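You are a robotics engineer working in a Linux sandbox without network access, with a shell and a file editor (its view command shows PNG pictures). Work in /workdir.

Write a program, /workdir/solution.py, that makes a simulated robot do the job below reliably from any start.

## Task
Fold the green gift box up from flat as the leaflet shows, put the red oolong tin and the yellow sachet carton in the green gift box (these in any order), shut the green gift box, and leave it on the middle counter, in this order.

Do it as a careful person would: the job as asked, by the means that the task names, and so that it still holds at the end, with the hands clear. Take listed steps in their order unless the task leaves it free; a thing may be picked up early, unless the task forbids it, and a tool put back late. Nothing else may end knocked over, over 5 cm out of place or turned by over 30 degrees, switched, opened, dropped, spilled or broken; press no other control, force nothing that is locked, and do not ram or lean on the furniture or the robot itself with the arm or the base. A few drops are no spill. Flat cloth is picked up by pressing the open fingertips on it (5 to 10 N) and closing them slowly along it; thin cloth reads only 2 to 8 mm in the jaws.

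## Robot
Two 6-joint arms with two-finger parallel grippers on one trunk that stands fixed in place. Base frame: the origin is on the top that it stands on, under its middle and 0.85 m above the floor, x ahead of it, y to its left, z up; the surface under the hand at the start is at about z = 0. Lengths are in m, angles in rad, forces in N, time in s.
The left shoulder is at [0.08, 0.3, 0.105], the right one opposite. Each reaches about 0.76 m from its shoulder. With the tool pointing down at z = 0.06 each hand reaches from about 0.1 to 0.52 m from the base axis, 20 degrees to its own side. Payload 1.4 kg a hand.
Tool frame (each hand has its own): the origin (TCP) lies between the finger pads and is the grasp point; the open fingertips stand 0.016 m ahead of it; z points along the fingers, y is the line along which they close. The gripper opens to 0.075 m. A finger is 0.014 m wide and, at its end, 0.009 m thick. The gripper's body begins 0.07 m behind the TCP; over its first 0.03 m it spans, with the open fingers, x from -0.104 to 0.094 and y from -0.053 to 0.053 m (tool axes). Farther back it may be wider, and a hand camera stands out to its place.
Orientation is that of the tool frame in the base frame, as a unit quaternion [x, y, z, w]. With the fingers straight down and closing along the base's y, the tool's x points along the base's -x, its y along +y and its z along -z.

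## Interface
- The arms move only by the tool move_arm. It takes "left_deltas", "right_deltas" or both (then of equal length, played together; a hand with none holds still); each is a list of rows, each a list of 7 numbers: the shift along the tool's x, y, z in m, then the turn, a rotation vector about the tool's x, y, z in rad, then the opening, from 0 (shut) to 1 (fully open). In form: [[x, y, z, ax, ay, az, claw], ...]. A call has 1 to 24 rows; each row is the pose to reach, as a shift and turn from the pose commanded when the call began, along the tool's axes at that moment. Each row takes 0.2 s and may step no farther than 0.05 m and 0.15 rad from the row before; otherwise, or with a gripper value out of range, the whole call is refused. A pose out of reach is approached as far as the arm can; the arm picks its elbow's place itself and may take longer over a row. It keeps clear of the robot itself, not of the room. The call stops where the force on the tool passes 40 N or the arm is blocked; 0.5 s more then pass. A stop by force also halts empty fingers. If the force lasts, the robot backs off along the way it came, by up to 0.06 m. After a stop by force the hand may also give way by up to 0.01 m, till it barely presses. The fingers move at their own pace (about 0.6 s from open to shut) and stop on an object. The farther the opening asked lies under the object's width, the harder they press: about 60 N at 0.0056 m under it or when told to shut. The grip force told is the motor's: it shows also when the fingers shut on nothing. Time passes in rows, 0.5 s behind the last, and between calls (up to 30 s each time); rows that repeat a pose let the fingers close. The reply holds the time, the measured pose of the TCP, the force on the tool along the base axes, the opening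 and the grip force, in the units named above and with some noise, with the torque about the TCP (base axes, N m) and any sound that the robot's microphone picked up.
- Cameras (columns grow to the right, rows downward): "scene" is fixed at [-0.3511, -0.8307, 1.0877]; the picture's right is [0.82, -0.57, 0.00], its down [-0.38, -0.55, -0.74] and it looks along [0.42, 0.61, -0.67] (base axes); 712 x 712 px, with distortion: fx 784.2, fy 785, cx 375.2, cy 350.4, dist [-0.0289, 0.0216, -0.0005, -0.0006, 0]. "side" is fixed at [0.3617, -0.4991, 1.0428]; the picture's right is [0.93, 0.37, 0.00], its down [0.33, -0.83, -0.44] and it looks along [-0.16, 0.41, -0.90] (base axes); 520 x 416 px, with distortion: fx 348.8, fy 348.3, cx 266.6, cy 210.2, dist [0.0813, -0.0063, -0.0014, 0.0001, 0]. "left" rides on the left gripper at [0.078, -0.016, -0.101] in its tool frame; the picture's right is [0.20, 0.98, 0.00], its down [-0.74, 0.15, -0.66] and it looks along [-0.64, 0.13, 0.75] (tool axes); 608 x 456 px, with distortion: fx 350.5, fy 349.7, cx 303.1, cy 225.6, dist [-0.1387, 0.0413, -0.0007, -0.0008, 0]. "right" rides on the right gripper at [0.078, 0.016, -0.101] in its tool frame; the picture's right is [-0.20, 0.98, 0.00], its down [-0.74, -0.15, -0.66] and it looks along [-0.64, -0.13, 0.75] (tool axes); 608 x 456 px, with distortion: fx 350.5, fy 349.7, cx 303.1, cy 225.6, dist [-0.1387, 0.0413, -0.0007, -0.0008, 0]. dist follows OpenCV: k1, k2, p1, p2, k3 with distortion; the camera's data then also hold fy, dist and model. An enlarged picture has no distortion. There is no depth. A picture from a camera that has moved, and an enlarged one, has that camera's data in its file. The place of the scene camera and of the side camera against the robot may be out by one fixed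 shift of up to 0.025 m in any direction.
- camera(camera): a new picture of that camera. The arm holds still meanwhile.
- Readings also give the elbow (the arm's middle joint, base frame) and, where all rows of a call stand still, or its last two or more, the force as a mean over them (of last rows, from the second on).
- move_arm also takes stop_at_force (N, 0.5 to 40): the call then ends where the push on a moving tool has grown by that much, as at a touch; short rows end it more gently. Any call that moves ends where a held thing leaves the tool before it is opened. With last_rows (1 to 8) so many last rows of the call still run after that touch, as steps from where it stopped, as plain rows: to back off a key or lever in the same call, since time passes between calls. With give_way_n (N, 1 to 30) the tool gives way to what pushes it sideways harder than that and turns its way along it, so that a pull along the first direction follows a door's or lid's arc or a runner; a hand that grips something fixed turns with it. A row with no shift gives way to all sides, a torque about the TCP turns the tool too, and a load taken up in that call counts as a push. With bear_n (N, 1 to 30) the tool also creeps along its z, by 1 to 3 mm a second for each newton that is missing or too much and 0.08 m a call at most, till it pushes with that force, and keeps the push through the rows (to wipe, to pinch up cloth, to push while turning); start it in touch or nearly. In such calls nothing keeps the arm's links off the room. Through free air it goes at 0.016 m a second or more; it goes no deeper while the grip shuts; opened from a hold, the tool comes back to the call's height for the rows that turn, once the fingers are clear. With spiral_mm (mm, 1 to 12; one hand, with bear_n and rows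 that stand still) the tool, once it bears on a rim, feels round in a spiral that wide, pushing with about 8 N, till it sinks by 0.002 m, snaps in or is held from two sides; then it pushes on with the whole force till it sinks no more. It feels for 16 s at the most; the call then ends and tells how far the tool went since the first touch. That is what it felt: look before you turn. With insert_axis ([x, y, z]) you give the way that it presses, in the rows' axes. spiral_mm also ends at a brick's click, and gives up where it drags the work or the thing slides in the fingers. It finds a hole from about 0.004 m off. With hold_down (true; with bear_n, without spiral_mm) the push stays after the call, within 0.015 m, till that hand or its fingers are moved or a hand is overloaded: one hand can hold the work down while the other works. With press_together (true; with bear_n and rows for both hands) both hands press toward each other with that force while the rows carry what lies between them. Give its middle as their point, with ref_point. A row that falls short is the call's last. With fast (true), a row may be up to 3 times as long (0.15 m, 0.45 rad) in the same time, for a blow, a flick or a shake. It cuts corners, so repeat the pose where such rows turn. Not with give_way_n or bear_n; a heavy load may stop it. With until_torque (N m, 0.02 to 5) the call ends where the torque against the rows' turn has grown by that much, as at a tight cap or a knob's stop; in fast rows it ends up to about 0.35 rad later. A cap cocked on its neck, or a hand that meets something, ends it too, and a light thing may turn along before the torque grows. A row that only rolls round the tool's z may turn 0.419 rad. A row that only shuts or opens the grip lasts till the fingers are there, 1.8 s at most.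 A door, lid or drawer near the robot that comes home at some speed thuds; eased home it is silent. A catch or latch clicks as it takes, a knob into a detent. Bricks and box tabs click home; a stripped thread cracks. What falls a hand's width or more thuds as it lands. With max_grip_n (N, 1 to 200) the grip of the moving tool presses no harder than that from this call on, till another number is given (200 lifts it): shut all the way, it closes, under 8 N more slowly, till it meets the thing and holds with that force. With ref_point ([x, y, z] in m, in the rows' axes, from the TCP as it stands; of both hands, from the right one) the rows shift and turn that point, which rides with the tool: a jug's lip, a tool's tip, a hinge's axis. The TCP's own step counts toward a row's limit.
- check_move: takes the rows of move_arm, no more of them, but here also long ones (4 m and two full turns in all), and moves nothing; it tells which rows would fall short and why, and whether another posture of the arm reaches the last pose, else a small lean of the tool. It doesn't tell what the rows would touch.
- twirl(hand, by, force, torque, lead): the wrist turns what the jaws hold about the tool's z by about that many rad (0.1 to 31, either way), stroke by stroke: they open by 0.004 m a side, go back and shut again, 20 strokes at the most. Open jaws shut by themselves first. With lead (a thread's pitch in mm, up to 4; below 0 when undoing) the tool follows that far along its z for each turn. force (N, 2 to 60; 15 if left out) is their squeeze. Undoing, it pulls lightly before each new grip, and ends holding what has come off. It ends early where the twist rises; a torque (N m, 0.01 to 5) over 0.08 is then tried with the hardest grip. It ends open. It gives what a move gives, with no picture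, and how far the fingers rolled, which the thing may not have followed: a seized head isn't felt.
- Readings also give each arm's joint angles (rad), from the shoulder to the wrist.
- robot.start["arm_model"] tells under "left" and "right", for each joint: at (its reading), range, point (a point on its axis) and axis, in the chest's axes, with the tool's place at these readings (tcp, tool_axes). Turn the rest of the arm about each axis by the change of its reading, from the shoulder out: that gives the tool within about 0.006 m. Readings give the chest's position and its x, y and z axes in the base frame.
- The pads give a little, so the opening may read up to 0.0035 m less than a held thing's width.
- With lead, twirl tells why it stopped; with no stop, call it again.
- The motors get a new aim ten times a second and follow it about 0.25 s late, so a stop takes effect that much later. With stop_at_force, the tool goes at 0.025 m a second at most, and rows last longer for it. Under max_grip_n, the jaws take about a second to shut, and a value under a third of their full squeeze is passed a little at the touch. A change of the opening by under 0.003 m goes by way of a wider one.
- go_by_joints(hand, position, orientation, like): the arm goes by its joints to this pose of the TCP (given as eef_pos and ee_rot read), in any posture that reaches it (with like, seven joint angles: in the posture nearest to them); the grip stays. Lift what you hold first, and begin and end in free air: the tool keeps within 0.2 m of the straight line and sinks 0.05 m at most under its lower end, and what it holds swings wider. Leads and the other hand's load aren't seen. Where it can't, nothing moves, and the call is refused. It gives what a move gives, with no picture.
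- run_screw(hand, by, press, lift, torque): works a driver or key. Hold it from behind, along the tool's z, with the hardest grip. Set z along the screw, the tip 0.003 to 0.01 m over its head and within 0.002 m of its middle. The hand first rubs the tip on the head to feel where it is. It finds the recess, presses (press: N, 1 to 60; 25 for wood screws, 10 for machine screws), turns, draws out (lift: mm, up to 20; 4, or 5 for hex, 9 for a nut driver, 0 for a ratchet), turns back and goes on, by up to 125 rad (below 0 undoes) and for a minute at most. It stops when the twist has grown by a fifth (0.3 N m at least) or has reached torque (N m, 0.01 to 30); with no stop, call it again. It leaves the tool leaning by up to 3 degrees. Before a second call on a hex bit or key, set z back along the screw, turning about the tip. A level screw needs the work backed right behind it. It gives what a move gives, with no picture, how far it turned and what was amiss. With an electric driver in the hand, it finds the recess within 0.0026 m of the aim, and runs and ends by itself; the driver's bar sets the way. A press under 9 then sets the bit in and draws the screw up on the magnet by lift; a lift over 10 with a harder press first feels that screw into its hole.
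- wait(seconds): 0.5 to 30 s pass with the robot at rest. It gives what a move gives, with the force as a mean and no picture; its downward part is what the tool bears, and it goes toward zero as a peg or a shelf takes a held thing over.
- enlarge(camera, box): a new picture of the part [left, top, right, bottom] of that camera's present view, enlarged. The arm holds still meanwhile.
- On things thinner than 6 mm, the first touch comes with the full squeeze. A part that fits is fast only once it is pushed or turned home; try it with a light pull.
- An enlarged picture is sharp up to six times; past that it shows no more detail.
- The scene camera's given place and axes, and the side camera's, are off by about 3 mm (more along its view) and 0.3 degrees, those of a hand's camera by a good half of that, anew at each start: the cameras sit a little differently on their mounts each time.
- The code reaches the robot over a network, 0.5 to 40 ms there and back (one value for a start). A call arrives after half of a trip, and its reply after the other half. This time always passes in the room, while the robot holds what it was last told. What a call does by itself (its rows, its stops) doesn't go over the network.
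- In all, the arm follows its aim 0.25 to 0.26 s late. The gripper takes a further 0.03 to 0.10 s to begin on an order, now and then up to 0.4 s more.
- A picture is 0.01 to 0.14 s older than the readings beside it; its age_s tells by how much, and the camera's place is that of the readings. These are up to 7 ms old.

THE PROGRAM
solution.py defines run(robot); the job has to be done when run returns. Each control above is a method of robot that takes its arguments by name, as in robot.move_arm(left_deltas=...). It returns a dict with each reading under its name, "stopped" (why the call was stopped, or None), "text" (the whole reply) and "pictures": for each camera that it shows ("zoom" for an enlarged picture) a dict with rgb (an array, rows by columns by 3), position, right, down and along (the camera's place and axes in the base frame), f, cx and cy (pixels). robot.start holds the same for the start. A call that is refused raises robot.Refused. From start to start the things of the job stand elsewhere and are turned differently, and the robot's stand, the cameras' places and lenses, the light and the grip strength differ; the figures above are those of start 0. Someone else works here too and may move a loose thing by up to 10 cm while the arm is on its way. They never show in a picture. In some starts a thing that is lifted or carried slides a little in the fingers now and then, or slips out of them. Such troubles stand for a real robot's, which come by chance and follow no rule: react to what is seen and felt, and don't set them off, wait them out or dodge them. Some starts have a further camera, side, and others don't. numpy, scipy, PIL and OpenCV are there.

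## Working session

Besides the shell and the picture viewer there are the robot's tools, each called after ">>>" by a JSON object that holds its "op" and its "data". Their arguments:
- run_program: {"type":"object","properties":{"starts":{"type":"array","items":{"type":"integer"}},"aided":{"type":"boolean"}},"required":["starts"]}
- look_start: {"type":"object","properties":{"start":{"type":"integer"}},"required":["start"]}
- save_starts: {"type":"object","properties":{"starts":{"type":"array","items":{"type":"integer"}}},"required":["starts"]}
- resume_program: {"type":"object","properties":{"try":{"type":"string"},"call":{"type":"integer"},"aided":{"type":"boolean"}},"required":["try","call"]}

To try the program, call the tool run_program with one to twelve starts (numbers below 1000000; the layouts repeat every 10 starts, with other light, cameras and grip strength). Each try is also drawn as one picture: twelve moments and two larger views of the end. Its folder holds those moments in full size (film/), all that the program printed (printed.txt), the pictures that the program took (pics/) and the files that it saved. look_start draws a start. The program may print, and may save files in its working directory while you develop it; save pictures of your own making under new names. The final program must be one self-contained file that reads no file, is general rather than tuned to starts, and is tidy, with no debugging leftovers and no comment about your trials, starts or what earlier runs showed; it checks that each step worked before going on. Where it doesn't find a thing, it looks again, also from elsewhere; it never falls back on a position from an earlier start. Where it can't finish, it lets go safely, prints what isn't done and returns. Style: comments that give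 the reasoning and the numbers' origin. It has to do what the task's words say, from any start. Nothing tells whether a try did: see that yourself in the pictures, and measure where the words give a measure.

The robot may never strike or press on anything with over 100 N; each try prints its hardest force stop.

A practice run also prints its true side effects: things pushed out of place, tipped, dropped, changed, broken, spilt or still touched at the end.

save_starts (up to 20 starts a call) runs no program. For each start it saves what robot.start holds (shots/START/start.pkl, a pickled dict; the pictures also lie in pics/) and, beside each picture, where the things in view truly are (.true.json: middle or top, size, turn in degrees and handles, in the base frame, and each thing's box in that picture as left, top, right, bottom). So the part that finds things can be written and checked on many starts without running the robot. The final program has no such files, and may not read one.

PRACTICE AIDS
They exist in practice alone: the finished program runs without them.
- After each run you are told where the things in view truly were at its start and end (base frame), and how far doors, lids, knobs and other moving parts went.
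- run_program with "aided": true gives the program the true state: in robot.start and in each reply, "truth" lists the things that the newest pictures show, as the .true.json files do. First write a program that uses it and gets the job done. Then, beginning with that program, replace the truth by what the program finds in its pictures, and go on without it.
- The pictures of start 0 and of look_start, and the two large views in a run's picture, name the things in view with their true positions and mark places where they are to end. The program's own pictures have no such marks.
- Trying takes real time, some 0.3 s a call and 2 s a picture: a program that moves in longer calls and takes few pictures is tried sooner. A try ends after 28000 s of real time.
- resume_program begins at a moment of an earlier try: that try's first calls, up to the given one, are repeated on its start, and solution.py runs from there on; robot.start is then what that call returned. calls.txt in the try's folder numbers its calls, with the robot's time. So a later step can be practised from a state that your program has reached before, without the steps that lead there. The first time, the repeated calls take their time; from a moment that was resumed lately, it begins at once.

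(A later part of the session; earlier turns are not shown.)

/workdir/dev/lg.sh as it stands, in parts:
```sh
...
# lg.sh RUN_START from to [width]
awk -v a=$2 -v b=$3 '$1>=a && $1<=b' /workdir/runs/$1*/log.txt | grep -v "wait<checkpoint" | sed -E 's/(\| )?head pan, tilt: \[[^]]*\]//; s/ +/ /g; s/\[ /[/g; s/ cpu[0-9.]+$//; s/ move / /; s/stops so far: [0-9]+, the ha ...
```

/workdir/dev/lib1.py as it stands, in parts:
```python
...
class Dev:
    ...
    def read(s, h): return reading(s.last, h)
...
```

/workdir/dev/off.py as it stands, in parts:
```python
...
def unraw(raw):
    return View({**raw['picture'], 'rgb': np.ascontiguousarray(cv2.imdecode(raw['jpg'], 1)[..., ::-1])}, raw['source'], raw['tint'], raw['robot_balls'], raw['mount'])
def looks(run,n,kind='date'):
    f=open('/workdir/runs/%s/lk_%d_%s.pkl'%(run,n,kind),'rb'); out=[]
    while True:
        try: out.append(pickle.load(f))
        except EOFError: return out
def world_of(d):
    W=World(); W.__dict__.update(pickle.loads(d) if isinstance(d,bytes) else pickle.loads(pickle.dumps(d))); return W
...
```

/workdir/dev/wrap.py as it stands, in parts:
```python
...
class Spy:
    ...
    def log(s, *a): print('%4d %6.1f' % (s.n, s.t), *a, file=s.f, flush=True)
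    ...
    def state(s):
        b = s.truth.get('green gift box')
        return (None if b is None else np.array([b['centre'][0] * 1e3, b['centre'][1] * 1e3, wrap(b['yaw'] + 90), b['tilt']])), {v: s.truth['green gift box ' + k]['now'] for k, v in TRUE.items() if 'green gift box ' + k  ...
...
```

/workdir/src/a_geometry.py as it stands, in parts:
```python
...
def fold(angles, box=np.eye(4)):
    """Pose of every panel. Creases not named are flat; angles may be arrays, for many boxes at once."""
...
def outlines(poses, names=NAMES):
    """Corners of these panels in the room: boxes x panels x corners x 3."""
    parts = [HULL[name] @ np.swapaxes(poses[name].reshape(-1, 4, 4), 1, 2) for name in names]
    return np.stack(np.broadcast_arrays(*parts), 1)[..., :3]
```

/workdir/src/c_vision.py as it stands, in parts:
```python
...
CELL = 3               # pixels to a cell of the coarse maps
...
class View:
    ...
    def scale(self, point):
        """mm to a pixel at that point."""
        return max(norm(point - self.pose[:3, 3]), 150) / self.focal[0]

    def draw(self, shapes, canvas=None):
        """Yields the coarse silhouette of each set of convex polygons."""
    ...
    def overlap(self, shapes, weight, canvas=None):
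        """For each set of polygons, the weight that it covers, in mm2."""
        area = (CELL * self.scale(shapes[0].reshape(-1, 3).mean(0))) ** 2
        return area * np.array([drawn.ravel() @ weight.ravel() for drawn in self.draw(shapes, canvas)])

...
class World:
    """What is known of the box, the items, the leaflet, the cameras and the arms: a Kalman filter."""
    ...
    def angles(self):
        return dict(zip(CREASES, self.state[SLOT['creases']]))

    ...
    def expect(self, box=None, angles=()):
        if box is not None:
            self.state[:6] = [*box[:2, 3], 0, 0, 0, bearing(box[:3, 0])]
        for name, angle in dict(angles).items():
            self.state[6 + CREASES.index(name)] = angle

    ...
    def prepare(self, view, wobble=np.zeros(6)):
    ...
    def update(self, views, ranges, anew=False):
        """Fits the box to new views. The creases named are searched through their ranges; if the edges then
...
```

```bash
cd /workdir; sed -n 1,345p src/c_vision.py
```

```text
# ---------------------------------------------------------------------------------- seeing

ITEMS = {'tin': np.array([88., 52, 17]), 'carton': np.array([94., 55, 17])}    # measured from pictures
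LEAFLET_LEAN = .445    # it leans back by 24 degrees
CELL = 3               # pixels to a cell of the coarse maps

# Where each part lies in the estimated state: the box (shift, tilt, yaw), its creases, the fixed
# cameras (shift, turn) and the arms' calibrations.
SLOT = {'box': slice(0, 6), 'creases': slice(6, 22), 'scene': slice(22, 28), 'side': slice(28, 34),
        'left': slice(34, 55), 'right': slice(55, 76)}
STATE = 76

GOOD_FIT, POOR_FIT = .7, .55    # share of the expected edges that is found when the model is right, and wrong
ENOUGH = 8                      # edge points, 24 mm of edge, that prove or disprove a crease's angle
# found and lead: the edge points found, and by how many they outnumber the others. shown and missed:
# for each crease, how many of the points that move with it were found, and not.
Fit = collections.namedtuple('Fit', 'agreement found lead shown missed state covariance')


def tint_of(rgb):
    """The camera's colour cast, from the pale surfaces that fill most of a picture."""
    pixels = rgb[::4, ::4].reshape(-1, 3) + 1.
    bright, dull = pixels.max(1), pixels.min(1)
    pale = pixels[(bright < 245) & (dull > 50) & (dull > .7 * bright)]
    return np.median(pale / pale.mean(1, keepdims=True), 0) if len(pale) > 200 else np.ones(3)


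def given_pose(picture):
    axes = Rotation.from_matrix(np.c_[picture['right'], picture['down'], picture['along']]).as_matrix()
    return pose(np.array(picture['position']) * 1e3, axes)


class View:
    """One picture, freed of distortion and colour cast, with maps of the colours that matter."""

    def __init__(self, picture, source, tint, robot_balls, mount=None):
        self.source, self.mount = source, mount
        self.focal = np.array([picture['f'], picture.get('fy', picture['f'])])
        self.centre = np.array([picture['cx'], picture['cy']])
        self.given = given_pose(picture)
        self.joints = None if mount is None else inverse(source, self.given @ inv(mount))[0]
        self.size = np.array(picture['rgb'].shape[1::-1])
        lens = np.array([[self.focal[0], 0, self.centre[0]], [0, self.focal[1], self.centre[1]], [0, 0, 1]])
        maps = cv2.initUndistortRectifyMap(lens, np.array(picture.get('dist', [0] * 5), float), None, lens,
                                           tuple(map(int, self.size)), cv2.CV_32FC1)
        self.rgb = cv2.remap(np.ascontiguousarray(picture['rgb']), *maps, cv2.INTER_LINEAR, borderMode=cv2.BORDER_REPLICATE)
        r, g, b = cv2.split(cv2.GaussianBlur(np.float32(self.rgb), (0, 0), .7) / np.float32(tint) + 4)
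        # Ratios of the channels hold in sun and shade alike; half-way up each ramp lies between
        # the thing's colour and the counter's grey or the cut edges' tan. The card's green over red
        # is about 0.4; it throws up to 0.25 on the counter under a raised panel.
        over_red, over_blue = np.log(g / r), np.log(g / b)
        self.chroma = g - r
        ramps = {'box': np.minimum(over_red, 2.2 * over_blue) - .12,
                 'tin': -over_red - 1.5 * np.maximum(over_blue, 0) - .05,
                 'carton': np.min([over_blue - over_red - .14, 4 * over_blue + 2.2 * over_red, .25 - 3 * over_red], 0)}
        self.colour = {thing: np.clip(ramp / .24, 0, 1) for thing, ramp in ramps.items()}
        self.robot_balls = robot_balls
        self.pose = self.given
        self.hidden = self.weight = None

    def pixels(self, points):
        local = apply(inv(self.pose), points)
        return local[..., :2] / np.maximum(local[..., 2:], 8) * self.focal + self.centre

    def rays(self, pixels):
        rays = np.c_[(pixels - self.centre) / self.focal, np.ones(len(pixels))] @ self.pose[:3, :3].T
        return rays / norm(rays, axis=1, keepdims=True)

    def sample(self, image, pixels, outside=0):
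        at_ = np.float32(pixels).reshape(-1, 2)
        at_ = np.pad(at_, ((0, -len(at_) % 256 + 256), (0, 0))).reshape(-1, 256, 2)
        values = cv2.remap(image, at_, None, cv2.INTER_LINEAR, borderValue=outside)
        return values.ravel()[:pixels.size // 2].reshape(pixels.shape[:-1])

    def shrunk(self, image):
        w, h = self.size // CELL
        return cv2.resize(image[:h * CELL, :w * CELL], (int(w), int(h)), interpolation=cv2.INTER_AREA)

    def mask_robot(self):
        self.hidden = np.zeros(self.size[::-1], np.float32)
        depth = apply(inv(self.pose), self.robot_balls[:, :3])[:, 2]
        for centre, z, r in zip(self.pixels(self.robot_balls[:, :3]), depth, self.robot_balls[:, 3]):
            if z > r + 15 and abs(centre).max() < 3000:
                slant = np.hypot(1, norm((centre - self.centre) / self.focal))
                cv2.circle(self.hidden, tuple(map(int, centre)), int((1.15 * r + 3) * self.focal[0] / z * slant), 1, -1)

    def solid(self, *things):
        """Where these things' colours fill more than a cut edge's width."""
        return cv2.morphologyEx(np.max([self.colour[thing] for thing in things], 0), cv2.MORPH_OPEN, np.ones((9, 9)))

    def scale(self, point):
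        """mm to a pixel at that point."""
        return max(norm(point - self.pose[:3, 3]), 150) / self.focal[0]

    def draw(self, shapes, canvas=None):
        """Yields the coarse silhouette of each set of convex polygons."""
        empty = np.zeros(self.size[::-1] // CELL, np.float32) if canvas is None else canvas
        for polygons in np.int32(np.clip(((self.pixels(shapes) + .5) / CELL - .5) * 4, -30000, 30000)):
            canvas = empty.copy()
            for polygon in polygons:
                cv2.fillConvexPoly(canvas, polygon, 1, shift=2)
            yield canvas

    def overlap(self, shapes, weight, canvas=None):
        """For each set of polygons, the weight that it covers, in mm2."""
        area = (CELL * self.scale(shapes[0].reshape(-1, 3).mean(0))) ** 2
        return area * np.array([drawn.ravel() @ weight.ravel() for drawn in self.draw(shapes, canvas)])

    def evidence(self, thing, doubt=0):
        """+1 where the picture has the thing's colour, -1 where it has not, 0 behind the robot."""
        colour = self.colour[thing]
        return self.shrunk(colour * (1 - doubt) - (1 - colour) * (1 - self.hidden))


def grid(*axes):
    return np.array(list(itertools.product(*axes)), float)


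def climb(merit, start, steps, reach=2):
    """Coarse-to-fine search on a grid round the best point so far."""
    best = np.array(start, float)
    for step in steps:
        options = best + grid(*[range(-reach, reach + 1)] * len(best)) * step
        best = options[np.argmax(merit(options))]
    return best


def flats(options, z=0):
    """Poses on the counter from rows of x, y and yaw."""
    T = np.tile(up(z), (len(options), 1, 1))
    T[:, :3, :3], T[:, :2, 3] = swivel(2, np.radians(options[:, 2])), options[:, :2]
    return T


class World:
    """What is known of the box, the items, the leaflet, the cameras and the arms: a Kalman filter."""

    def __init__(self):
        self.state = np.r_[np.zeros(34), ARM_GUESS, ARM_GUESS]
        fixed = [14] * 3 + [.35] * 3    # as the task states for the fixed cameras
        self.covariance = np.diag(np.r_[np.ones(22), fixed, fixed, ARM_SPREAD, ARM_SPREAD] ** 2)
        self.items = {}        # name: pose of its middle, for those on the counter
        self.leaflet = None    # x of its foot, and the y of its two ends
        self.locked = {}       # crease: angle, for those that a finished side wall holds
        self.agreement = 0.

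    @property
    def box(self):
        x = self.state
        return pose(x[:3], spin([x[3], x[4], 0]) @ turn(Z, x[5]))

    @property
    def angles(self):
        return dict(zip(CREASES, self.state[SLOT['creases']]))

    def calibration(self, hand):
        return self.state[SLOT[hand]]

    def spread(self, crease):
        i = 6 + CREASES.index(crease)
        return self.covariance[i, i] ** .5

    def expect(self, box=None, angles=()):
        if box is not None:
            self.state[:6] = [*box[:2, 3], 0, 0, 0, bearing(box[:3, 0])]
        for name, angle in dict(angles).items():
            self.state[6 + CREASES.index(name)] = angle

    def forget(self, box_spread, crease_spreads):
        """The box may have moved: start it afresh, level on the counter, and keep the calibration."""
        self.state[2:5] = 0
        self.covariance[:22], self.covariance[:, :22] = 0, 0
        self.covariance[:22, :22] = np.diag(np.r_[box_spread, crease_spreads] ** 2.)

    def camera(self, view, state, wobble=np.zeros(6)):
        """True pose of a view's camera; wobble is what the calibration leaves unexplained in it."""
        part = state[SLOT[view.source]]
        if view.mount is None:
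            return pose(view.given[:3, 3] + part[:3] + wobble[:3], spin(part[3:] + wobble[3:]) @ view.given[:3, :3])
        tool = true_tool(view.source, part, view.joints)
        return pose(wobble[:3]) @ about(tool[:3, 3], wobble[3:]) @ tool @ view.mount @ pose(
            view.mount[:3, :3].T @ part[15:18], spin(part[18:]))

    def prepare(self, view, wobble=np.zeros(6)):
        view.pose = self.camera(view, self.state, wobble)
        view.mask_robot()
        view.hidden = np.maximum(view.hidden, view.solid('tin', 'carton'))
        doubt = np.zeros_like(view.hidden)
        if self.leaflet is not None:    # its pictures are green too
            foot, right, left = self.leaflet
            sheet = [[foot + LEAFLET_LEAN * z, y, z] for z, ys in ((0, (right, left)), (265, (left, right)))
                     for y in np.linspace(*ys, 8)]
            cv2.fillConvexPoly(doubt, np.int32(np.clip(view.pixels(sheet), -9000, 9000)), .6)
        view.weight = view.evidence('box', doubt)

    # Coarse searches by silhouette: they bring the model within reach of the fit to edges.

    def place(self, views, steps, start=None):
        """Shifts and turns the box on the counter to where its silhouette fits best."""
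        local = outlines(fold(self.angles))[0]
        start = self.state[[0, 1, 5]] if start is None else start

        def merit(options):
            shapes = carry(flats(options)[:, None, None], local)
            return sum(view.overlap(shapes, view.weight) for view in views) - 3 * norm(options - start, axis=1)

        best = climb(merit, start, steps)
        self.state[[0, 1, 5]] = best
        return merit(best[None])[0]

    def aim(self, view):
        """The wobble that turns a hand camera's picture onto the box, before that arm is calibrated."""
        shapes, placed = outlines(fold(self.angles, self.box)), view.pose
        pivot = true_tool(view.source, self.calibration(view.source), view.joints)[:3, 3]

        def merit(options):
            turned = [apply(about(placed[:3, 3], -placed[:3, :3] @ option), shapes[0]) for option in options]
            return view.overlap(np.array(turned), view.weight) - 10 * norm(options, axis=1)

        vector = placed[:3, :3] @ climb(merit, NIL, (4, 1.5))
        return np.r_[apply(about(placed[:3, 3], vector), pivot) - pivot, vector]

    def scan(self, views, ranges, expected):
        """Tries one crease, or two together, through their ranges: the faces must lie on green, and
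        the cut edges, which show a panel even in front of another one, must not."""
        creases, step = list(ranges), 2 if len(ranges) == 1 else 6
        options = grid(*[expected[name] + step * np.arange((low - expected[name]) // step, (high - expected[name]) / step + 1)
                         for name, (low, high) in ranges.items()])
        moving = HANGS_ON[:, [CREASES.index(name) for name in creases]].any(1)
        still = [name for name, moves in zip(NAMES, moving) if not moves]
        poses = fold({**self.angles, **dict(zip(creases, options.T))}, self.box)
        shapes = outlines(poses, [name for name in NAMES if name not in still])
        rim = np.flatnonzero(moving[RIM_PANEL])[::len(creases) ** 2]
        frames = stacked(poses)[:, RIM_PANEL[rim]]
        points, outward = carry(frames, RIM_POINT[rim]), swing(frames, RIM_OUT[rim])
        merit = -100 * np.minimum(((options - [expected[name] for name in creases]) / 20) ** 2, 2).sum(1)
        for view in views:
            rest = next(view.draw(outlines(poses, still)))
            merit += view.overlap(shapes, view.weight, rest)
            rays = points - view.pose[:3, 3]
            far = norm(rays, axis=2)
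            rays /= far[..., None]
            pixels = view.pixels(points)
            green = view.sample(view.colour['box'], pixels, .5)
            gain = np.maximum(-np.sum(rays * outward, 2), 0) * view.sample(rest, pixels / CELL)
            gain *= (1 - green) * (1 - view.sample(view.hidden, pixels)) - green
            counts = np.nonzero(gain)
            gain[counts] *= cast(poses, view.pose[:3, 3], rays[counts], still)[0] > far[counts] - 2
            merit += 2 * CARD * RIM_STEP * len(creases) ** 2 * gain.sum(1)
        self.expect(angles=zip(creases, options[np.argmax(merit)]))

    # The fine fit.

    @staticmethod
    def edges(view, poses):
        """Where this view should show a green face bordering on something else: along cut edges, and along
        creases that stand against the background. Gives panel numbers, points and normals in the picture."""
        eye, frames = view.pose[:3, 3], stacked(poses)
        eyes = np.einsum('nji,nj->ni', frames[:, :3, :3], eye - frames[:, :3, 3])
        upper = RIM_POINT + np.outer(np.sign(eyes[RIM_PANEL, 2] - CARD / 2) * CARD / 2, Z)
        flank = np.cross(FOLD_AXIS, eyes[FOLD_PARENT] - FOLD_POINT)
        flank /= norm(flank, axis=1, keepdims=True)
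        panels, twins = np.r_[RIM_PANEL, FOLD_PARENT, FOLD_PARENT], np.r_[RIM_PANEL, FOLD_PANEL, FOLD_PANEL]
        local = np.r_[upper, FOLD_POINT + flank * CARD / 2, FOLD_POINT - flank * CARD / 2]
        points = carry(frames[panels], local)
        pixels = view.pixels(points)
        along = view.pixels(points + swing(frames[panels], np.r_[np.cross(RIM_OUT, Z), FOLD_AXIS, FOLD_AXIS])) - pixels
        outward = view.pixels(points + swing(frames[panels], np.r_[RIM_OUT, flank, -flank])) - pixels
        normal = np.c_[-along[:, 1], along[:, 0]] / (norm(along, axis=1, keepdims=True) + 1e-9)
        normal *= np.sign(np.sum(normal * outward, 1))[:, None]
        keep = np.flatnonzero((pixels > 6).all(1) & (pixels < view.size - 7).all(1) & (norm(along, axis=1) > .15)
                              & (view.sample(view.hidden, pixels + 5 * normal) < .5))
        cut = panels[keep] == twins[keep]
        inward = np.where(cut, 2.5, 2.5 + CARD / view.scale(frames[0, :3, 3]))[:, None]
        probes = np.r_[pixels[keep] - inward * normal[keep], pixels[keep] + 2 * normal[keep]]
        _, who, face = (part.reshape(2, -1) for part in cast(poses, eye, view.rays(probes)))
        own = (who[0] == panels[keep]) | (who[0] == twins[keep])
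        keep = keep[own & face[0] & np.where(cut, ~face[1], who[1] < 0)]
        return panels[keep], local[keep], normal[keep]

    @staticmethod
    def seek(view, pixels, normal, reach):
        """How far along each normal the green ends (pixels), and whether it does so within reach."""
        steps = np.arange(-np.ceil(reach) - 4, np.ceil(reach) + 4.1, .5)
        line = pixels[:, None] + steps[:, None] * normal[:, None]
        green, chroma = view.sample(view.colour['box'], line), view.sample(view.chroma, line)
        ends = (green[:, 3:-13] > .5) & (np.minimum(green[:, 10:-6], green[:, 13:-3]) < .5)
        strength = np.sqrt(np.maximum(chroma[:, 6:-10] - chroma[:, 10:-6], 0)) * ends * (1 - .5 * abs(steps[8:-8]) / (reach + 1))
        rows, best = np.arange(len(line)), np.argmax(strength, 1)
        near = best[:, None] + np.arange(4, 12)
        slope = np.maximum(chroma[rows[:, None], near] - chroma[rows[:, None], near + 1], 0) ** 2 + 1e-9
        return np.sum(slope * (steps[near] + .25), 1) / slope.sum(1), strength[rows, best] > 0

    def fit(self, views, prior, reaches=(7, 4.5, 3, 2, 2), wobbles=None):
        """Fits the whole state to the edges in these views, starting from the present state."""
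        size = STATE + 6 * len(views)
        loose = [[.2] * 3 + [.01] * 3 if view.mount is None else [.7] * 3 + [.25] * 3 for view in views]
        known = np.diag(np.r_[np.zeros(STATE), np.ravel(loose) ** -2.])
        known[:STATE, :STATE] = np.linalg.inv(self.covariance)
        prior = np.r_[prior, np.zeros(size - STATE)]
        x = np.r_[self.state, np.zeros(size - STATE) if wobbles is None else np.ravel(wobbles)]
        own = [np.arange(STATE + 6 * i, STATE + 6 * i + 6) for i in range(len(views))]
        motions = [self.camera_motion(view, x, columns) for view, columns in zip(views, own)]
        for round_, reach in enumerate(reaches):
            self.state = x[:STATE]
            poses = fold(self.angles, self.box)
            for view, columns in zip(views, own):
                view.pose = self.camera(view, x, x[columns])
            if round_ % 2 == 0:
                edges = [self.edges(view, poses) for view in views]
            parts = [self.residuals(view, poses, *edge, motion, reach) for view, edge, motion in zip(views, edges, motions)]
            error, slopes, found = map(np.concatenate, zip(*parts))
            change = np.zeros(size)
            for _ in range(4):    # Cauchy weights; an edge point counts as good to about 1 mm
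                weight = found / (1 + ((error + slopes @ change) / max(.6, reach / 4)) ** 2)
                information = known + (slopes.T * weight) @ slopes
                change = np.linalg.solve(information, known @ (prior - x) - (slopes.T * weight) @ error)
            x = x + change
        self.state, self.covariance = x[:STATE], np.linalg.inv(information)[:STATE, :STATE]
        found &= abs(error + slopes @ change) < 1
        moving = np.minimum((slopes[:, SLOT['creases']] / .4) ** 2, 1)    # in full from 23 mm off the crease
        self.agreement = found.sum() / (len(found) + 10)
        return Fit(self.agreement, found.sum(), found.sum() - (~found).sum(), found @ moving, ~found @ moving,
                   self.state, self.covariance)

    def camera_motion(self, view, x, columns):
        """How each entry of the state shifts and turns a view's camera: 6 x entries, in mm and degrees."""
        motion, base = np.zeros((6, len(x))), self.camera(view, x, x[columns])
        for i in np.r_[np.arange(STATE)[SLOT[view.source]], columns]:
            nudged = x + .1 * (np.arange(len(x)) == i)
            moved = self.camera(view, nudged, nudged[columns])
            motion[:, i] = np.r_[moved[:3, 3] - base[:3, 3], rotvec(moved[:3, :3] @ base[:3, :3].T)] / .1
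        return motion

    def residuals(self, view, poses, panels, local, normal, motion, reach):
        """Distances (mm) from the model's edges to those seen, their slopes over the state, and which were seen."""
        points = carry(stacked(poses)[panels], local)
        shift, found = self.seek(view, view.pixels(points), normal, reach / view.scale(self.state[:3]) + .5)
        seen = apply(inv(view.pose), points)
        across = np.c_[normal, -np.sum(normal * seen[:, :2], 1) / seen[:, 2]] @ view.pose[:3, :3].T

        def rigid(pivot):
            return np.c_[across, np.radians(np.cross(points - pivot, across))]

        slopes = -rigid(view.pose[:3, 3]) @ motion
```

```bash
cd /workdir; sed -n 345,480p src/c_vision.py; cat dev/bench.py
```

```text
        slopes = -rigid(view.pose[:3, 3]) @ motion
        slopes[:, :6] = rigid(self.state[:3])
        moment = rigid(NIL)[:, 3:]
        for i, name in enumerate(CREASES):
            point, axis = apply(poses[name], HINGE[name][0]), poses[name][:3, :3] @ HINGE[name][1]
            slopes[:, 6 + i] = HANGS_ON[panels, i] * (moment @ axis + np.radians(across @ np.cross(point, axis)))
        return -shift * seen[:, 2] / view.focal[0], slopes, found

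    def update(self, views, ranges, anew=False):
        """Fits the box to new views. The creases named are searched through their ranges; if the edges then
        agree badly, so is the box's place (anew: widely), and then any crease whose panel is not where expected."""
        self.expect(angles=self.locked)
        for view in views:
            self.prepare(view)
        expected, start, covariance = self.angles, self.state.copy(), self.covariance

        def attempt(ranges, steps=(), begin=start):
            loose = [name for name in CREASES if name in ranges and name not in self.locked]
            self.state, self.covariance = np.r_[begin[:22], start[22:]], covariance.copy()
            for view in views:
                view.pose = self.camera(view, self.state)
            self.place(views, steps)
            for name in loose:
                chain = {'back': 'lid', 'lid': 'tuck', 'outerL': 'topL', 'outerR': 'topR'}.get(name)
                if chain in loose:
                    self.scan(views, {name: ranges[name], chain: ranges[chain]}, expected)
                self.scan(views, {name: ranges[name]}, expected)
            self.forget([10, 10, .4, .5, .5, 4], [1 if name in self.locked else 10 if name in loose else 3 for name in CREASES])
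            fit = self.fit(views, self.state.copy())
            for i, name in enumerate(CREASES):    # a crease keeps the angle expected unless the edges show another
                if fit.shown[i] < max(fit.missed[i], ENOUGH):
                    self.state[6 + i], self.covariance[6 + i, 6 + i] = expected[name], 100
            return fit

        best = attempt(ranges)
        if best.agreement < GOOD_FIT:
            other = attempt(ranges, [[45, 45, 15]] * anew + [[14, 14, 6], [5, 5, 2]])
            best = other if other.agreement > best.agreement + .04 else best
        for _ in range(3):
            astray = {name: (max(min(expected[name] - 45, -10), -25), max(expected[name] + 45, 95))
                      for name, shown, missed in zip(CREASES, best.shown, best.missed)
                      if name not in self.locked and missed > max(2 * shown, ENOUGH)}
            other = attempt({**ranges, **astray}, begin=best.state) if astray.items() - ranges.items() else best
            if other.lead < best.lead + 2 * ENOUGH:
                break
            best, ranges = other, {**ranges, **astray}
        self.agreement, self.state, self.covariance = best.agreement, best.state, best.covariance
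        if self.agreement < GOOD_FIT:    # a poor fit must not spoil the calibration
            self.state[22:], self.covariance[22:, 22:] = start[22:], covariance[22:, 22:]
            self.covariance[:22, 22:], self.covariance[22:, :22] = 0, 0

    def find_blank(self, views):
        """Searches the counter in front of the robot for the flat blank."""
        for view in views:
            self.prepare(view)
        local = outlines(fold({}))[0]
        options = grid(range(0, 321, 40), range(-200, 281, 40), range(-180, 180, 20))
        shapes = carry(flats(options)[:, None, None], local)
        merit = sum(view.overlap(shapes, view.weight) for view in views)
        steps = [[12, 12, 6], [4, 4, 2]]
        self.place(views, steps, max(options[np.argsort(-merit)[:4]], key=lambda start: self.place(views, steps, start)))
        self.forget([50, 50, .05, .03, .03, 20], np.full(16, .2))
        self.fit(views, self.state.copy(), (20, 12, 7, 4, 3, 2, 2))

    def calibrate(self, view):
        """Takes in a hand camera's picture of the blank while that lies still."""
        state, covariance = self.state.copy(), self.covariance
        self.prepare(view)
        wobble = self.aim(view)
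        self.prepare(view, wobble)
        fit = self.fit([view], state, (12, 8, 5, 3, 2, 2), [wobble])
        if fit.agreement < GOOD_FIT or fit.found < 50:
            self.state, self.covariance = state, covariance
            return False
        return True

    def beyond_blank(self, view):
        """A light copy of a view that holds only where it is green, and where not, apart from blank and robot."""
        self.prepare(view)
        blank = cv2.dilate(next(view.draw(outlines(fold(self.angles, self.box)))), np.ones((5, 5)))
        known, green = 1 - np.maximum(view.shrunk(view.hidden), blank), view.shrunk(view.colour['box'])
        light = copy.copy(view)
        light.colour, light.chroma, light.hidden = [known * green, known * (1 - green)], None, None
        return light

    def find_leaflet(self, views):
        """The leaning plane on which the green pictures seen from several places coincide."""
        spots, best = grid(range(-400, 601, 6), range(15, 230, 6)), (0, None)
        for view in views:
            view.pose = self.camera(view, self.state)
        for foot in range(280, 560, 4):
            points = np.c_[foot + LEAFLET_LEAN * spots[:, 1], spots]
            green, plain = np.array([[view.sample(part, (view.pixels(points) - 1) / CELL) for part in view.colour]
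                                     for view in views]).sum(0)
            votes = green * (green - 1 - plain) / (green + plain + 1)
            if np.maximum(votes, 0).sum() > best[0]:
                ys = spots[(votes > .3), 0]
                best = np.maximum(votes, 0).sum(), (foot, *np.percentile(ys, [1, 99]) + [-40, 40]) if len(ys) > 20 else None
        self.leaflet = best[1]

    def find_item(self, views, name, near=None, height=0):
        """Pose of the tin or the carton on the counter (or, near a point, that much above it), or None."""
        half = ITEMS[name] / 2
        corners = grid((-1, 1), (-1, 1), (-1, 1)) * half
        faces = corners[[[1, 3, 7, 5], [0, 1, 3, 2], [4, 5, 7, 6], [0, 1, 5, 4], [2, 3, 7, 6]]]
        weights, blobs = [], []
        for view in views:
            view.pose = self.camera(view, self.state)
            view.mask_robot()
            weights.append(view.evidence(name))
            weights[-1] *= np.where(weights[-1] < 0, .4, 1)    # print and glare break up its colour
            spots = cv2.morphologyEx(np.uint8(weights[-1] > .3), cv2.MORPH_OPEN, np.ones((2, 2)))
            _, _, stats, middles = cv2.connectedComponentsWithStats(spots)
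            for area, ray in zip(stats[1:, 4], view.rays(middles[1:] * CELL + 1)):
                point = view.pose[:3, 3] + ray * (height + 12 - view.pose[2, 3]) / min(ray[2], -.01)
                within = -50 < point[0] < 550 and abs(point[1]) < 620 if near is None else norm((point - near)[:2]) < 60
                if within:
                    blobs.append((area * (CELL * view.scale(point)) ** 2, *point[:2]))
        if not blobs or max(blobs)[0] < 150:
            return None

        def merit(options):
            shapes = carry(flats(options, height + half[2])[:, None, None], faces)
            return sum(view.overlap(shapes, weight) for view, weight in zip(views, weights))

        options = grid(range(-30, 31, 10), range(-30, 31, 10), range(0, 180, 20)) + [*max(blobs)[1:], 0]
        best = climb(merit, options[np.argmax(merit(options))], [[4, 4, 6], [1.5, 1.5, 2]])
        return flats(best[None], height + half[2])[0] if merit(best[None])[0] > 600 else None


# bench.py RUN... : replays all looks of runs in sequence with the present code; prints wrong creases
exec(open('/workdir/dev/off.py').read())
cv2.setNumThreads(1)
def one(run):
    ns=sorted(int(f.split('_')[-2]) for f in glob.glob('/workdir/runs/%s/lk_*_date.pkl'%run)); W=None; out=[]; nb=0; no=0; ag=[]; c0=time.process_time(); prev=None; tot=0; last=set()
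    for n in ns:
        for L in looks(run,n):
            B=world_of(L['before'])
            if W is None: W=world_of(L['before'])
            else:
                ch=abs(B.state-prev)>1e-6; W.state[ch]=B.state[ch]
                for k,v in B.__dict__.items():
                    if k in('items','leaflet','locked'): W.__dict__[k]=v
            prev=L['after']['state'].copy()
            rg={} if len(L['a'][0])==16 else {k:((-20,v[1]) if 'ear' in k else v) for k,v in L['a'][0].items()}; o0=outlines(fold(W.angles,W.box)); W.update([unraw(r) for r in L['views']],rg,anew=L['k'].get('anew',not L['k'] and run<'085')); ag.append(W.agreement)
            def bad(X):
                w=wrong(X,L,7); w={k:v for k,v in w.items() if k[0] not in 'ti' or k=='tuck' or abs(sum(X.angles[c+k[-1]] for c in('top','inner'))-sum(L['truth'].get('green gift box '+{'L':'left ','R':'right '}[k[-1]]+c,{'now':0})['now'] for c in('wall top','inner wall')))>9}; return {k:v for k,v in w.items() if not any(short(c)==k for c in X.locked)}
            w=bad(W); nb+=len(w); no+=len(bad(world_of(L['after']))); tot+=1
            jump=norm(outlines(fold(W.angles,W.box))-o0,axis=-1).max()*(not rg)
            if (set(w)!=last and w) or W.agreement<.6 or jump>15: out.append('%d~%02.0f%s%s'%(n,100*W.agreement,'J%d'%jump*int(jump>15),''.join(',%s%d/%d'%(k,*v) for k,v in w.items())))
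            last=set(w)
    return '%s looks %d wrong %d (was %d) fit p10 %.2f med %.2f cpu %.0f\n  '%(run,tot,nb,no,np.percentile(ag,10),np.median(ag),time.process_time()-c0)+' '.join(out)[:int(os.environ.get('W',600))]
if __name__=='__main__':
    import multiprocessing as mp
    runs=[os.path.basename(d) for a in sys.argv[1:] for d in sorted(glob.glob('/workdir/runs/'+a+'*'))]
    with mp.Pool(2) as p:
        for s in p.imap(one,runs): print(s,flush=True)
```

```bash
cd /workdir; cat dev/off.py; cat > /tmp/a.py <<'E'
exec(open('/workdir/dev/off.py').read())
for run in sorted(glob.glob('/workdir/runs/08[56]_start*')):
    t=open(run+'/log.txt').read().split('\n'); run=os.path.basename(run)
    for i,l in enumerate(t):
        if 'wait<shut_lid' in l:
            n=int([x for x in t[i:] if 'UPDATE' in x][0].split()[0])
            L=looks(run,n)[0]; W=world_of(L['after']); vs=[unraw(r) for r in L['views']]
            for v in vs: W.prepare(v)
            m=[[v.overlap(outlines(fold({**W.angles,**g},W.box)),v.weight)[0] for v in vs] for g in ({'lid':90,'tuck':89},{'lid':52,'tuck':50})]
            print(run,n,L['truth']['green gift box lid']['now'],L['truth']['green gift box tuck flap']['now'],[v.source for v in vs],np.subtract(*m).round())
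E
python3 /tmp/a.py
```

```text
# offline helpers for the new program
import sys,glob,pickle,json,time,os
for _f in sorted(glob.glob('/workdir/src/*.py')): exec(compile(open(_f).read(),_f,'exec'))
np.set_printoptions(precision=1,suppress=True,linewidth=200)
TRUE={'front wall':'front','back wall':'back','lid':'lid','tuck flap':'tuck'}
for _s,_k in (('left','L'),('right','R')): TRUE.update({_s+' '+a:b+_k for a,b in (('front ear','front ear'),('back ear','back ear'),('lid wing','wing'),('outer wall','outer'),('wall top','top'),('inner wall','inner'))})
def from_truth(th):
    b=th['green gift box']; return np.array([b['centre'][0]*1e3,b['centre'][1]*1e3,b['yaw']+90]),{v:th['green gift box '+k]['now'] for k,v in TRUE.items() if 'green gift box '+k in th}
def rd(r,h): return pose(np.array(r[h+'_eef_pos'])*1e3,Rotation.from_quat(r[h+'_ee_rot']).as_matrix())
def shot(s):
    r=pickle.load(open('/workdir/shots/%d/start.pkl'%s,'rb')); th={}
    for f in sorted(glob.glob('/workdir/shots/%d/pics/*.true.json'%s)):
        j=json.load(open(f)); j=j if isinstance(j,list) else j.get('things',j)
        for t in j: th[t['name']]=t
    return r,th
def unraw(raw):
    return View({**raw['picture'], 'rgb': np.ascontiguousarray(cv2.imdecode(raw['jpg'], 1)[..., ::-1])}, raw['source'], raw['tint'], raw['robot_balls'], raw['mount'])
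def looks(run,n,kind='date'):
    f=open('/workdir/runs/%s/lk_%d_%s.pkl'%(run,n,kind),'rb'); out=[]
    while True:
        try: out.append(pickle.load(f))
        except EOFError: return out
def world_of(d):
    W=World(); W.__dict__.update(pickle.loads(d) if isinstance(d,bytes) else pickle.loads(pickle.dumps(d))); return W
def short(n): return n.replace('front ear', 'fe').replace('back ear', 'be').replace('outer', 'o').replace('inner', 'i').replace('wing', 'w').replace('top', 't').replace('front', 'F').replace('back', 'B')
def wrong(W,L,lim=5):
    b,a=from_truth(L['truth']); e=W.angles
    for k in 'LR':
        if 'top'+k in a and 'inner'+k in a: a['inner'+k]+=a.pop('top'+k); e['inner'+k]+=e['top'+k]
    return {short(n):(round(e[n]),round(a[n])) for n in a if abs(e[n]-a[n])>lim}
def paint(W,v):
    im=(255*(v.rgb/255)**.6).astype(np.uint8).copy(); im[v.hidden>.5]=im[v.hidden>.5]*[.7,.7,1]
    poses=fold(W.angles,W.box); fr=stacked(poses)
    for p in v.pixels(carry(fr[RIM_PANEL],RIM_POINT)):
        if abs(p).max()<3000: cv2.circle(im,tuple(map(int,p)),1,(255,0,255),-1)
    i,L,n=W.edges(v,poses)
    for p in v.pixels(carry(fr[i],L)): cv2.circle(im,tuple(map(int,p)),2,(255,0,0),-1)
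    return im
def sheet(ims,cols=3,w=600,out='/tmp/m.png'):
    ims=[cv2.resize(i,(w,int(w*i.shape[0]/i.shape[1])),interpolation=cv2.INTER_AREA) for i in ims]; h=max(i.shape[0] for i in ims)
    S=np.zeros((h*-(-len(ims)//cols),w*min(cols,len(ims)),3),np.uint8)
    for j,i in enumerate(ims): S[j//cols*h:j//cols*h+i.shape[0],j%cols*w:j%cols*w+w]=i if i.ndim==3 else i[...,None]
    cv2.imwrite(out,S[...,::-1])
085_start106 613 91.4 88.2 ['scene', 'side', 'right'] [2249.  930. 3650.]
086_start110 636 91.4 88.2 ['scene', 'side', 'right'] [1038. 1076. 4461.]
086_start111 620 91.4 88.2 ['scene', 'side', 'right'] [  50. 2144. 4331.]
086_start112 643 91.4 88.2 ['scene', 'side', 'right'] [  58.  140. 1939.]
086_start113 719 91.4 88.2 ['scene', 'side', 'right'] [ 164.  750. 1486.]
086_start114 626 50.4 47.3 ['scene', 'side', 'right'] [   13.   198. -1904.]
086_start114 648 51.5 60.2 ['scene', 'side', 'right'] [122.  19. 229.]
086_start114 670 51.5 60.3 ['scene', 'side', 'right'] [  120.   104. -1141.]
086_start114 688 53.3 51.7 ['scene', 'side', 'right'] [191. 432. 606.]
086_start114 715 53.3 59.3 ['scene', 'side', 'right'] [   91.    33. -1453.]
086_start114 741 53.2 59.4 ['scene', 'side', 'right'] [ 102.   54. -354.]
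086_start115 764 91.4 88.2 ['scene', 'side', 'right'] [  24.   67. 4279.]
086_start116 662 67.4 4.7 ['scene', 'side', 'right'] [-3960.    14.  1742.]
086_start117 687 68.8 6.2 ['scene', 'side', 'right'] [   48. -1332.  2070.]
```

```bash
cd /workdir; cat > /tmp/a.py <<'E'
exec(open('/workdir/dev/off.py').read())
f0=World.fit
def fit(s,*a,**k):
    r=f0(s,*a,**k); s.leads.append((r.lead,r.agreement)); return r
World.fit=fit
for run in sorted(glob.glob('/workdir/runs/08[56]_start*')):
    t=open(run+'/log.txt').read().split('\n'); run=os.path.basename(run)
    for i,l in enumerate(t):
        if 'wait<shut_lid' in l:
            n=int([x for x in t[i:] if 'UPDATE' in x][0].split()[0])
            L=looks(run,n)[0]; vs=[unraw(r) for r in L['views']]; o=[]
            for sub in (vs,vs[:2],vs[:1]):
              for g,rg in (({'lid':90,'tuck':89},{}),({'lid':52,'tuck':52},{'lid':(42,70),'tuck':(0,70)})):
                W=world_of(L['before']); W.leads=[]; W.expect(angles=g); W.update(sub,rg); b=[x for x in W.leads if x[1]==W.agreement][0]; o.append('%.0f/%.0f %d %.2f'%(W.angles['lid'],W.angles['tuck'],*b))
              o.append('||')
            print(run,n,L['truth']['green gift box lid']['now'],L['truth']['green gift box tuck flap']['now'],*o,sep='  ')
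E
python3 /tmp/a.py
```

```text
085_start106  613  91.4  88.2  90/89 378 0.87  52/52 325 0.79  ||  90/89 241 0.87  34/-8 238 0.83  ||  90/89 82 0.73  52/52 111 0.84  ||
086_start110  636  91.4  88.2  87/89 371 0.92  52/52 366 0.92  ||  90/89 172 0.90  45/52 211 0.87  ||  90/89 145 0.92  52/52 136 0.85  ||
086_start111  620  91.4  88.2  84/91 250 0.92  52/52 270 0.91  ||  90/89 106 0.89  81/52 115 0.89  ||  90/89 72 0.86  52/52 70 0.85  ||
086_start112  643  91.4  88.2  90/89 303 0.92  52/52 261 0.89  ||  90/89 174 0.91  52/52 170 0.91  ||  90/89 85 0.86  52/52 78 0.83  ||
086_start113  719  91.4  88.2  90/89 284 0.87  97/52 316 0.89  ||  96/89 207 0.91  97/52 197 0.93  ||  90/89 67 0.86  52/52 67 0.86  ||
086_start114  626  50.4  47.3  90/87 112 0.77  49/51 209 0.88  ||  90/89 9 0.49  53/52 17 0.61  ||  90/89 0 0.00  52/52 0 0.00  ||
086_start114  648  51.5  60.2  90/89 85 0.70  50/58 140 0.85  ||  90/89 72 0.88  52/52 71 0.88  ||  90/89 72 0.88  52/52 71 0.88  ||
086_start114  670  51.5  60.3  43/89 198 0.80  43/58 208 0.82  ||  90/89 123 0.81  52/52 132 0.78  ||  90/89 88 0.80  52/52 98 0.79  ||
086_start114  688  53.3  51.7  90/89 142 0.72  64/3 135 0.69  ||  90/91 66 0.65  52/52 91 0.72  ||  90/89 60 0.65  52/52 88 0.73  ||
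086_start114  715  53.3  59.3  90/89 133 0.69  51/58 227 0.82  ||  90/89 114 0.79  52/52 105 0.75  ||  90/89 97 0.77  52/52 95 0.75  ||
086_start114  741  53.2  59.4  90/89 137 0.67  51/59 227 0.78  ||  90/89 109 0.73  56/52 119 0.75  ||  90/89 89 0.72  55/52 91 0.71  ||
086_start115  764  91.4  88.2  87/89 242 0.90  84/91 198 0.87  ||  90/89 99 0.88  52/52 95 0.86  ||  90/89 5 0.33  52/52 5 0.33  ||
086_start116  662  67.4  4.7  90/89 216 0.76  67/3 260 0.81  ||  90/89 145 0.79  70/2 240 0.93  ||  90/89 101 0.73  70/52 175 0.91  ||
086_start117  687  68.8  6.2  90/89 211 0.78  69/3 271 0.84  ||  90/89 126 0.82  72/4 163 0.88  ||  90/89 -25 0.23  55/52 -24 0.20  ||
```

```bash
cd /workdir; cat > /tmp/a.py <<'E'
exec(open('/workdir/dev/off.py').read())
for run in sorted(glob.glob('/workdir/runs/08[56]_start*')):
    t=open(run+'/log.txt').read().split('\n'); run=os.path.basename(run)
    for i,l in enumerate(t):
        if 'wait<shut_lid' in l:
            n=int([x for x in t[i:] if 'UPDATE' in x][0].split()[0])
            L=looks(run,n)[0]; W=world_of(L['after']); vs=[unraw(r) for r in L['views']]; o=[]
            for v in vs:
                W.prepare(v)
                a,b=[next(v.draw(outlines(fold({**W.angles,**g},W.box)))) for g in ({'lid':90,'tuck':89},{'lid':54,'tuck':52})]
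                m=b*(1-cv2.dilate(a,np.ones((3,3)))); s=(CELL*v.scale(W.state[:3]))**2
                o.append('%5.0f/%5.0f'%(s*(m*np.maximum(v.weight,0)).sum(),s*(m*np.maximum(-v.weight,0)).sum()))
            print(run,n,L['truth']['green gift box lid']['now'],L['truth']['green gift box tuck flap']['now'],*o,sep='  ')
E
python3 /tmp/a.py
```

```text
085_start106  613  91.4  88.2      0/ 2103      0/  749      0/ 3089
086_start110  636  91.4  88.2      0/  900      0/  937      0/ 4087
086_start111  620  91.4  88.2      0/    0      0/ 1785      0/ 3926
086_start112  643  91.4  88.2      0/    0      0/   41    232/ 1496
086_start113  719  91.4  88.2      0/  177      0/  543    384/ 1295
086_start114  626  50.4  47.3      0/    0    106/  561   3153/  709
086_start114  648  51.5  60.2      0/    0      0/    0      0/    0
086_start114  670  51.5  60.3     12/    0      0/    0    701/    0
086_start114  688  53.3  51.7      0/    0      0/  564      0/   66
086_start114  715  53.3  59.3     19/    0      0/    0   2005/  243
086_start114  741  53.2  59.4     29/    9      0/    0    519/   89
086_start115  764  91.4  88.2      1/    0      0/    0      0/ 3794
086_start116  662  67.4  4.7   4440/    3    163/    0   1592/ 1735
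086_start117  687  68.8  6.2    141/  112   2211/  452   1442/ 1916
```

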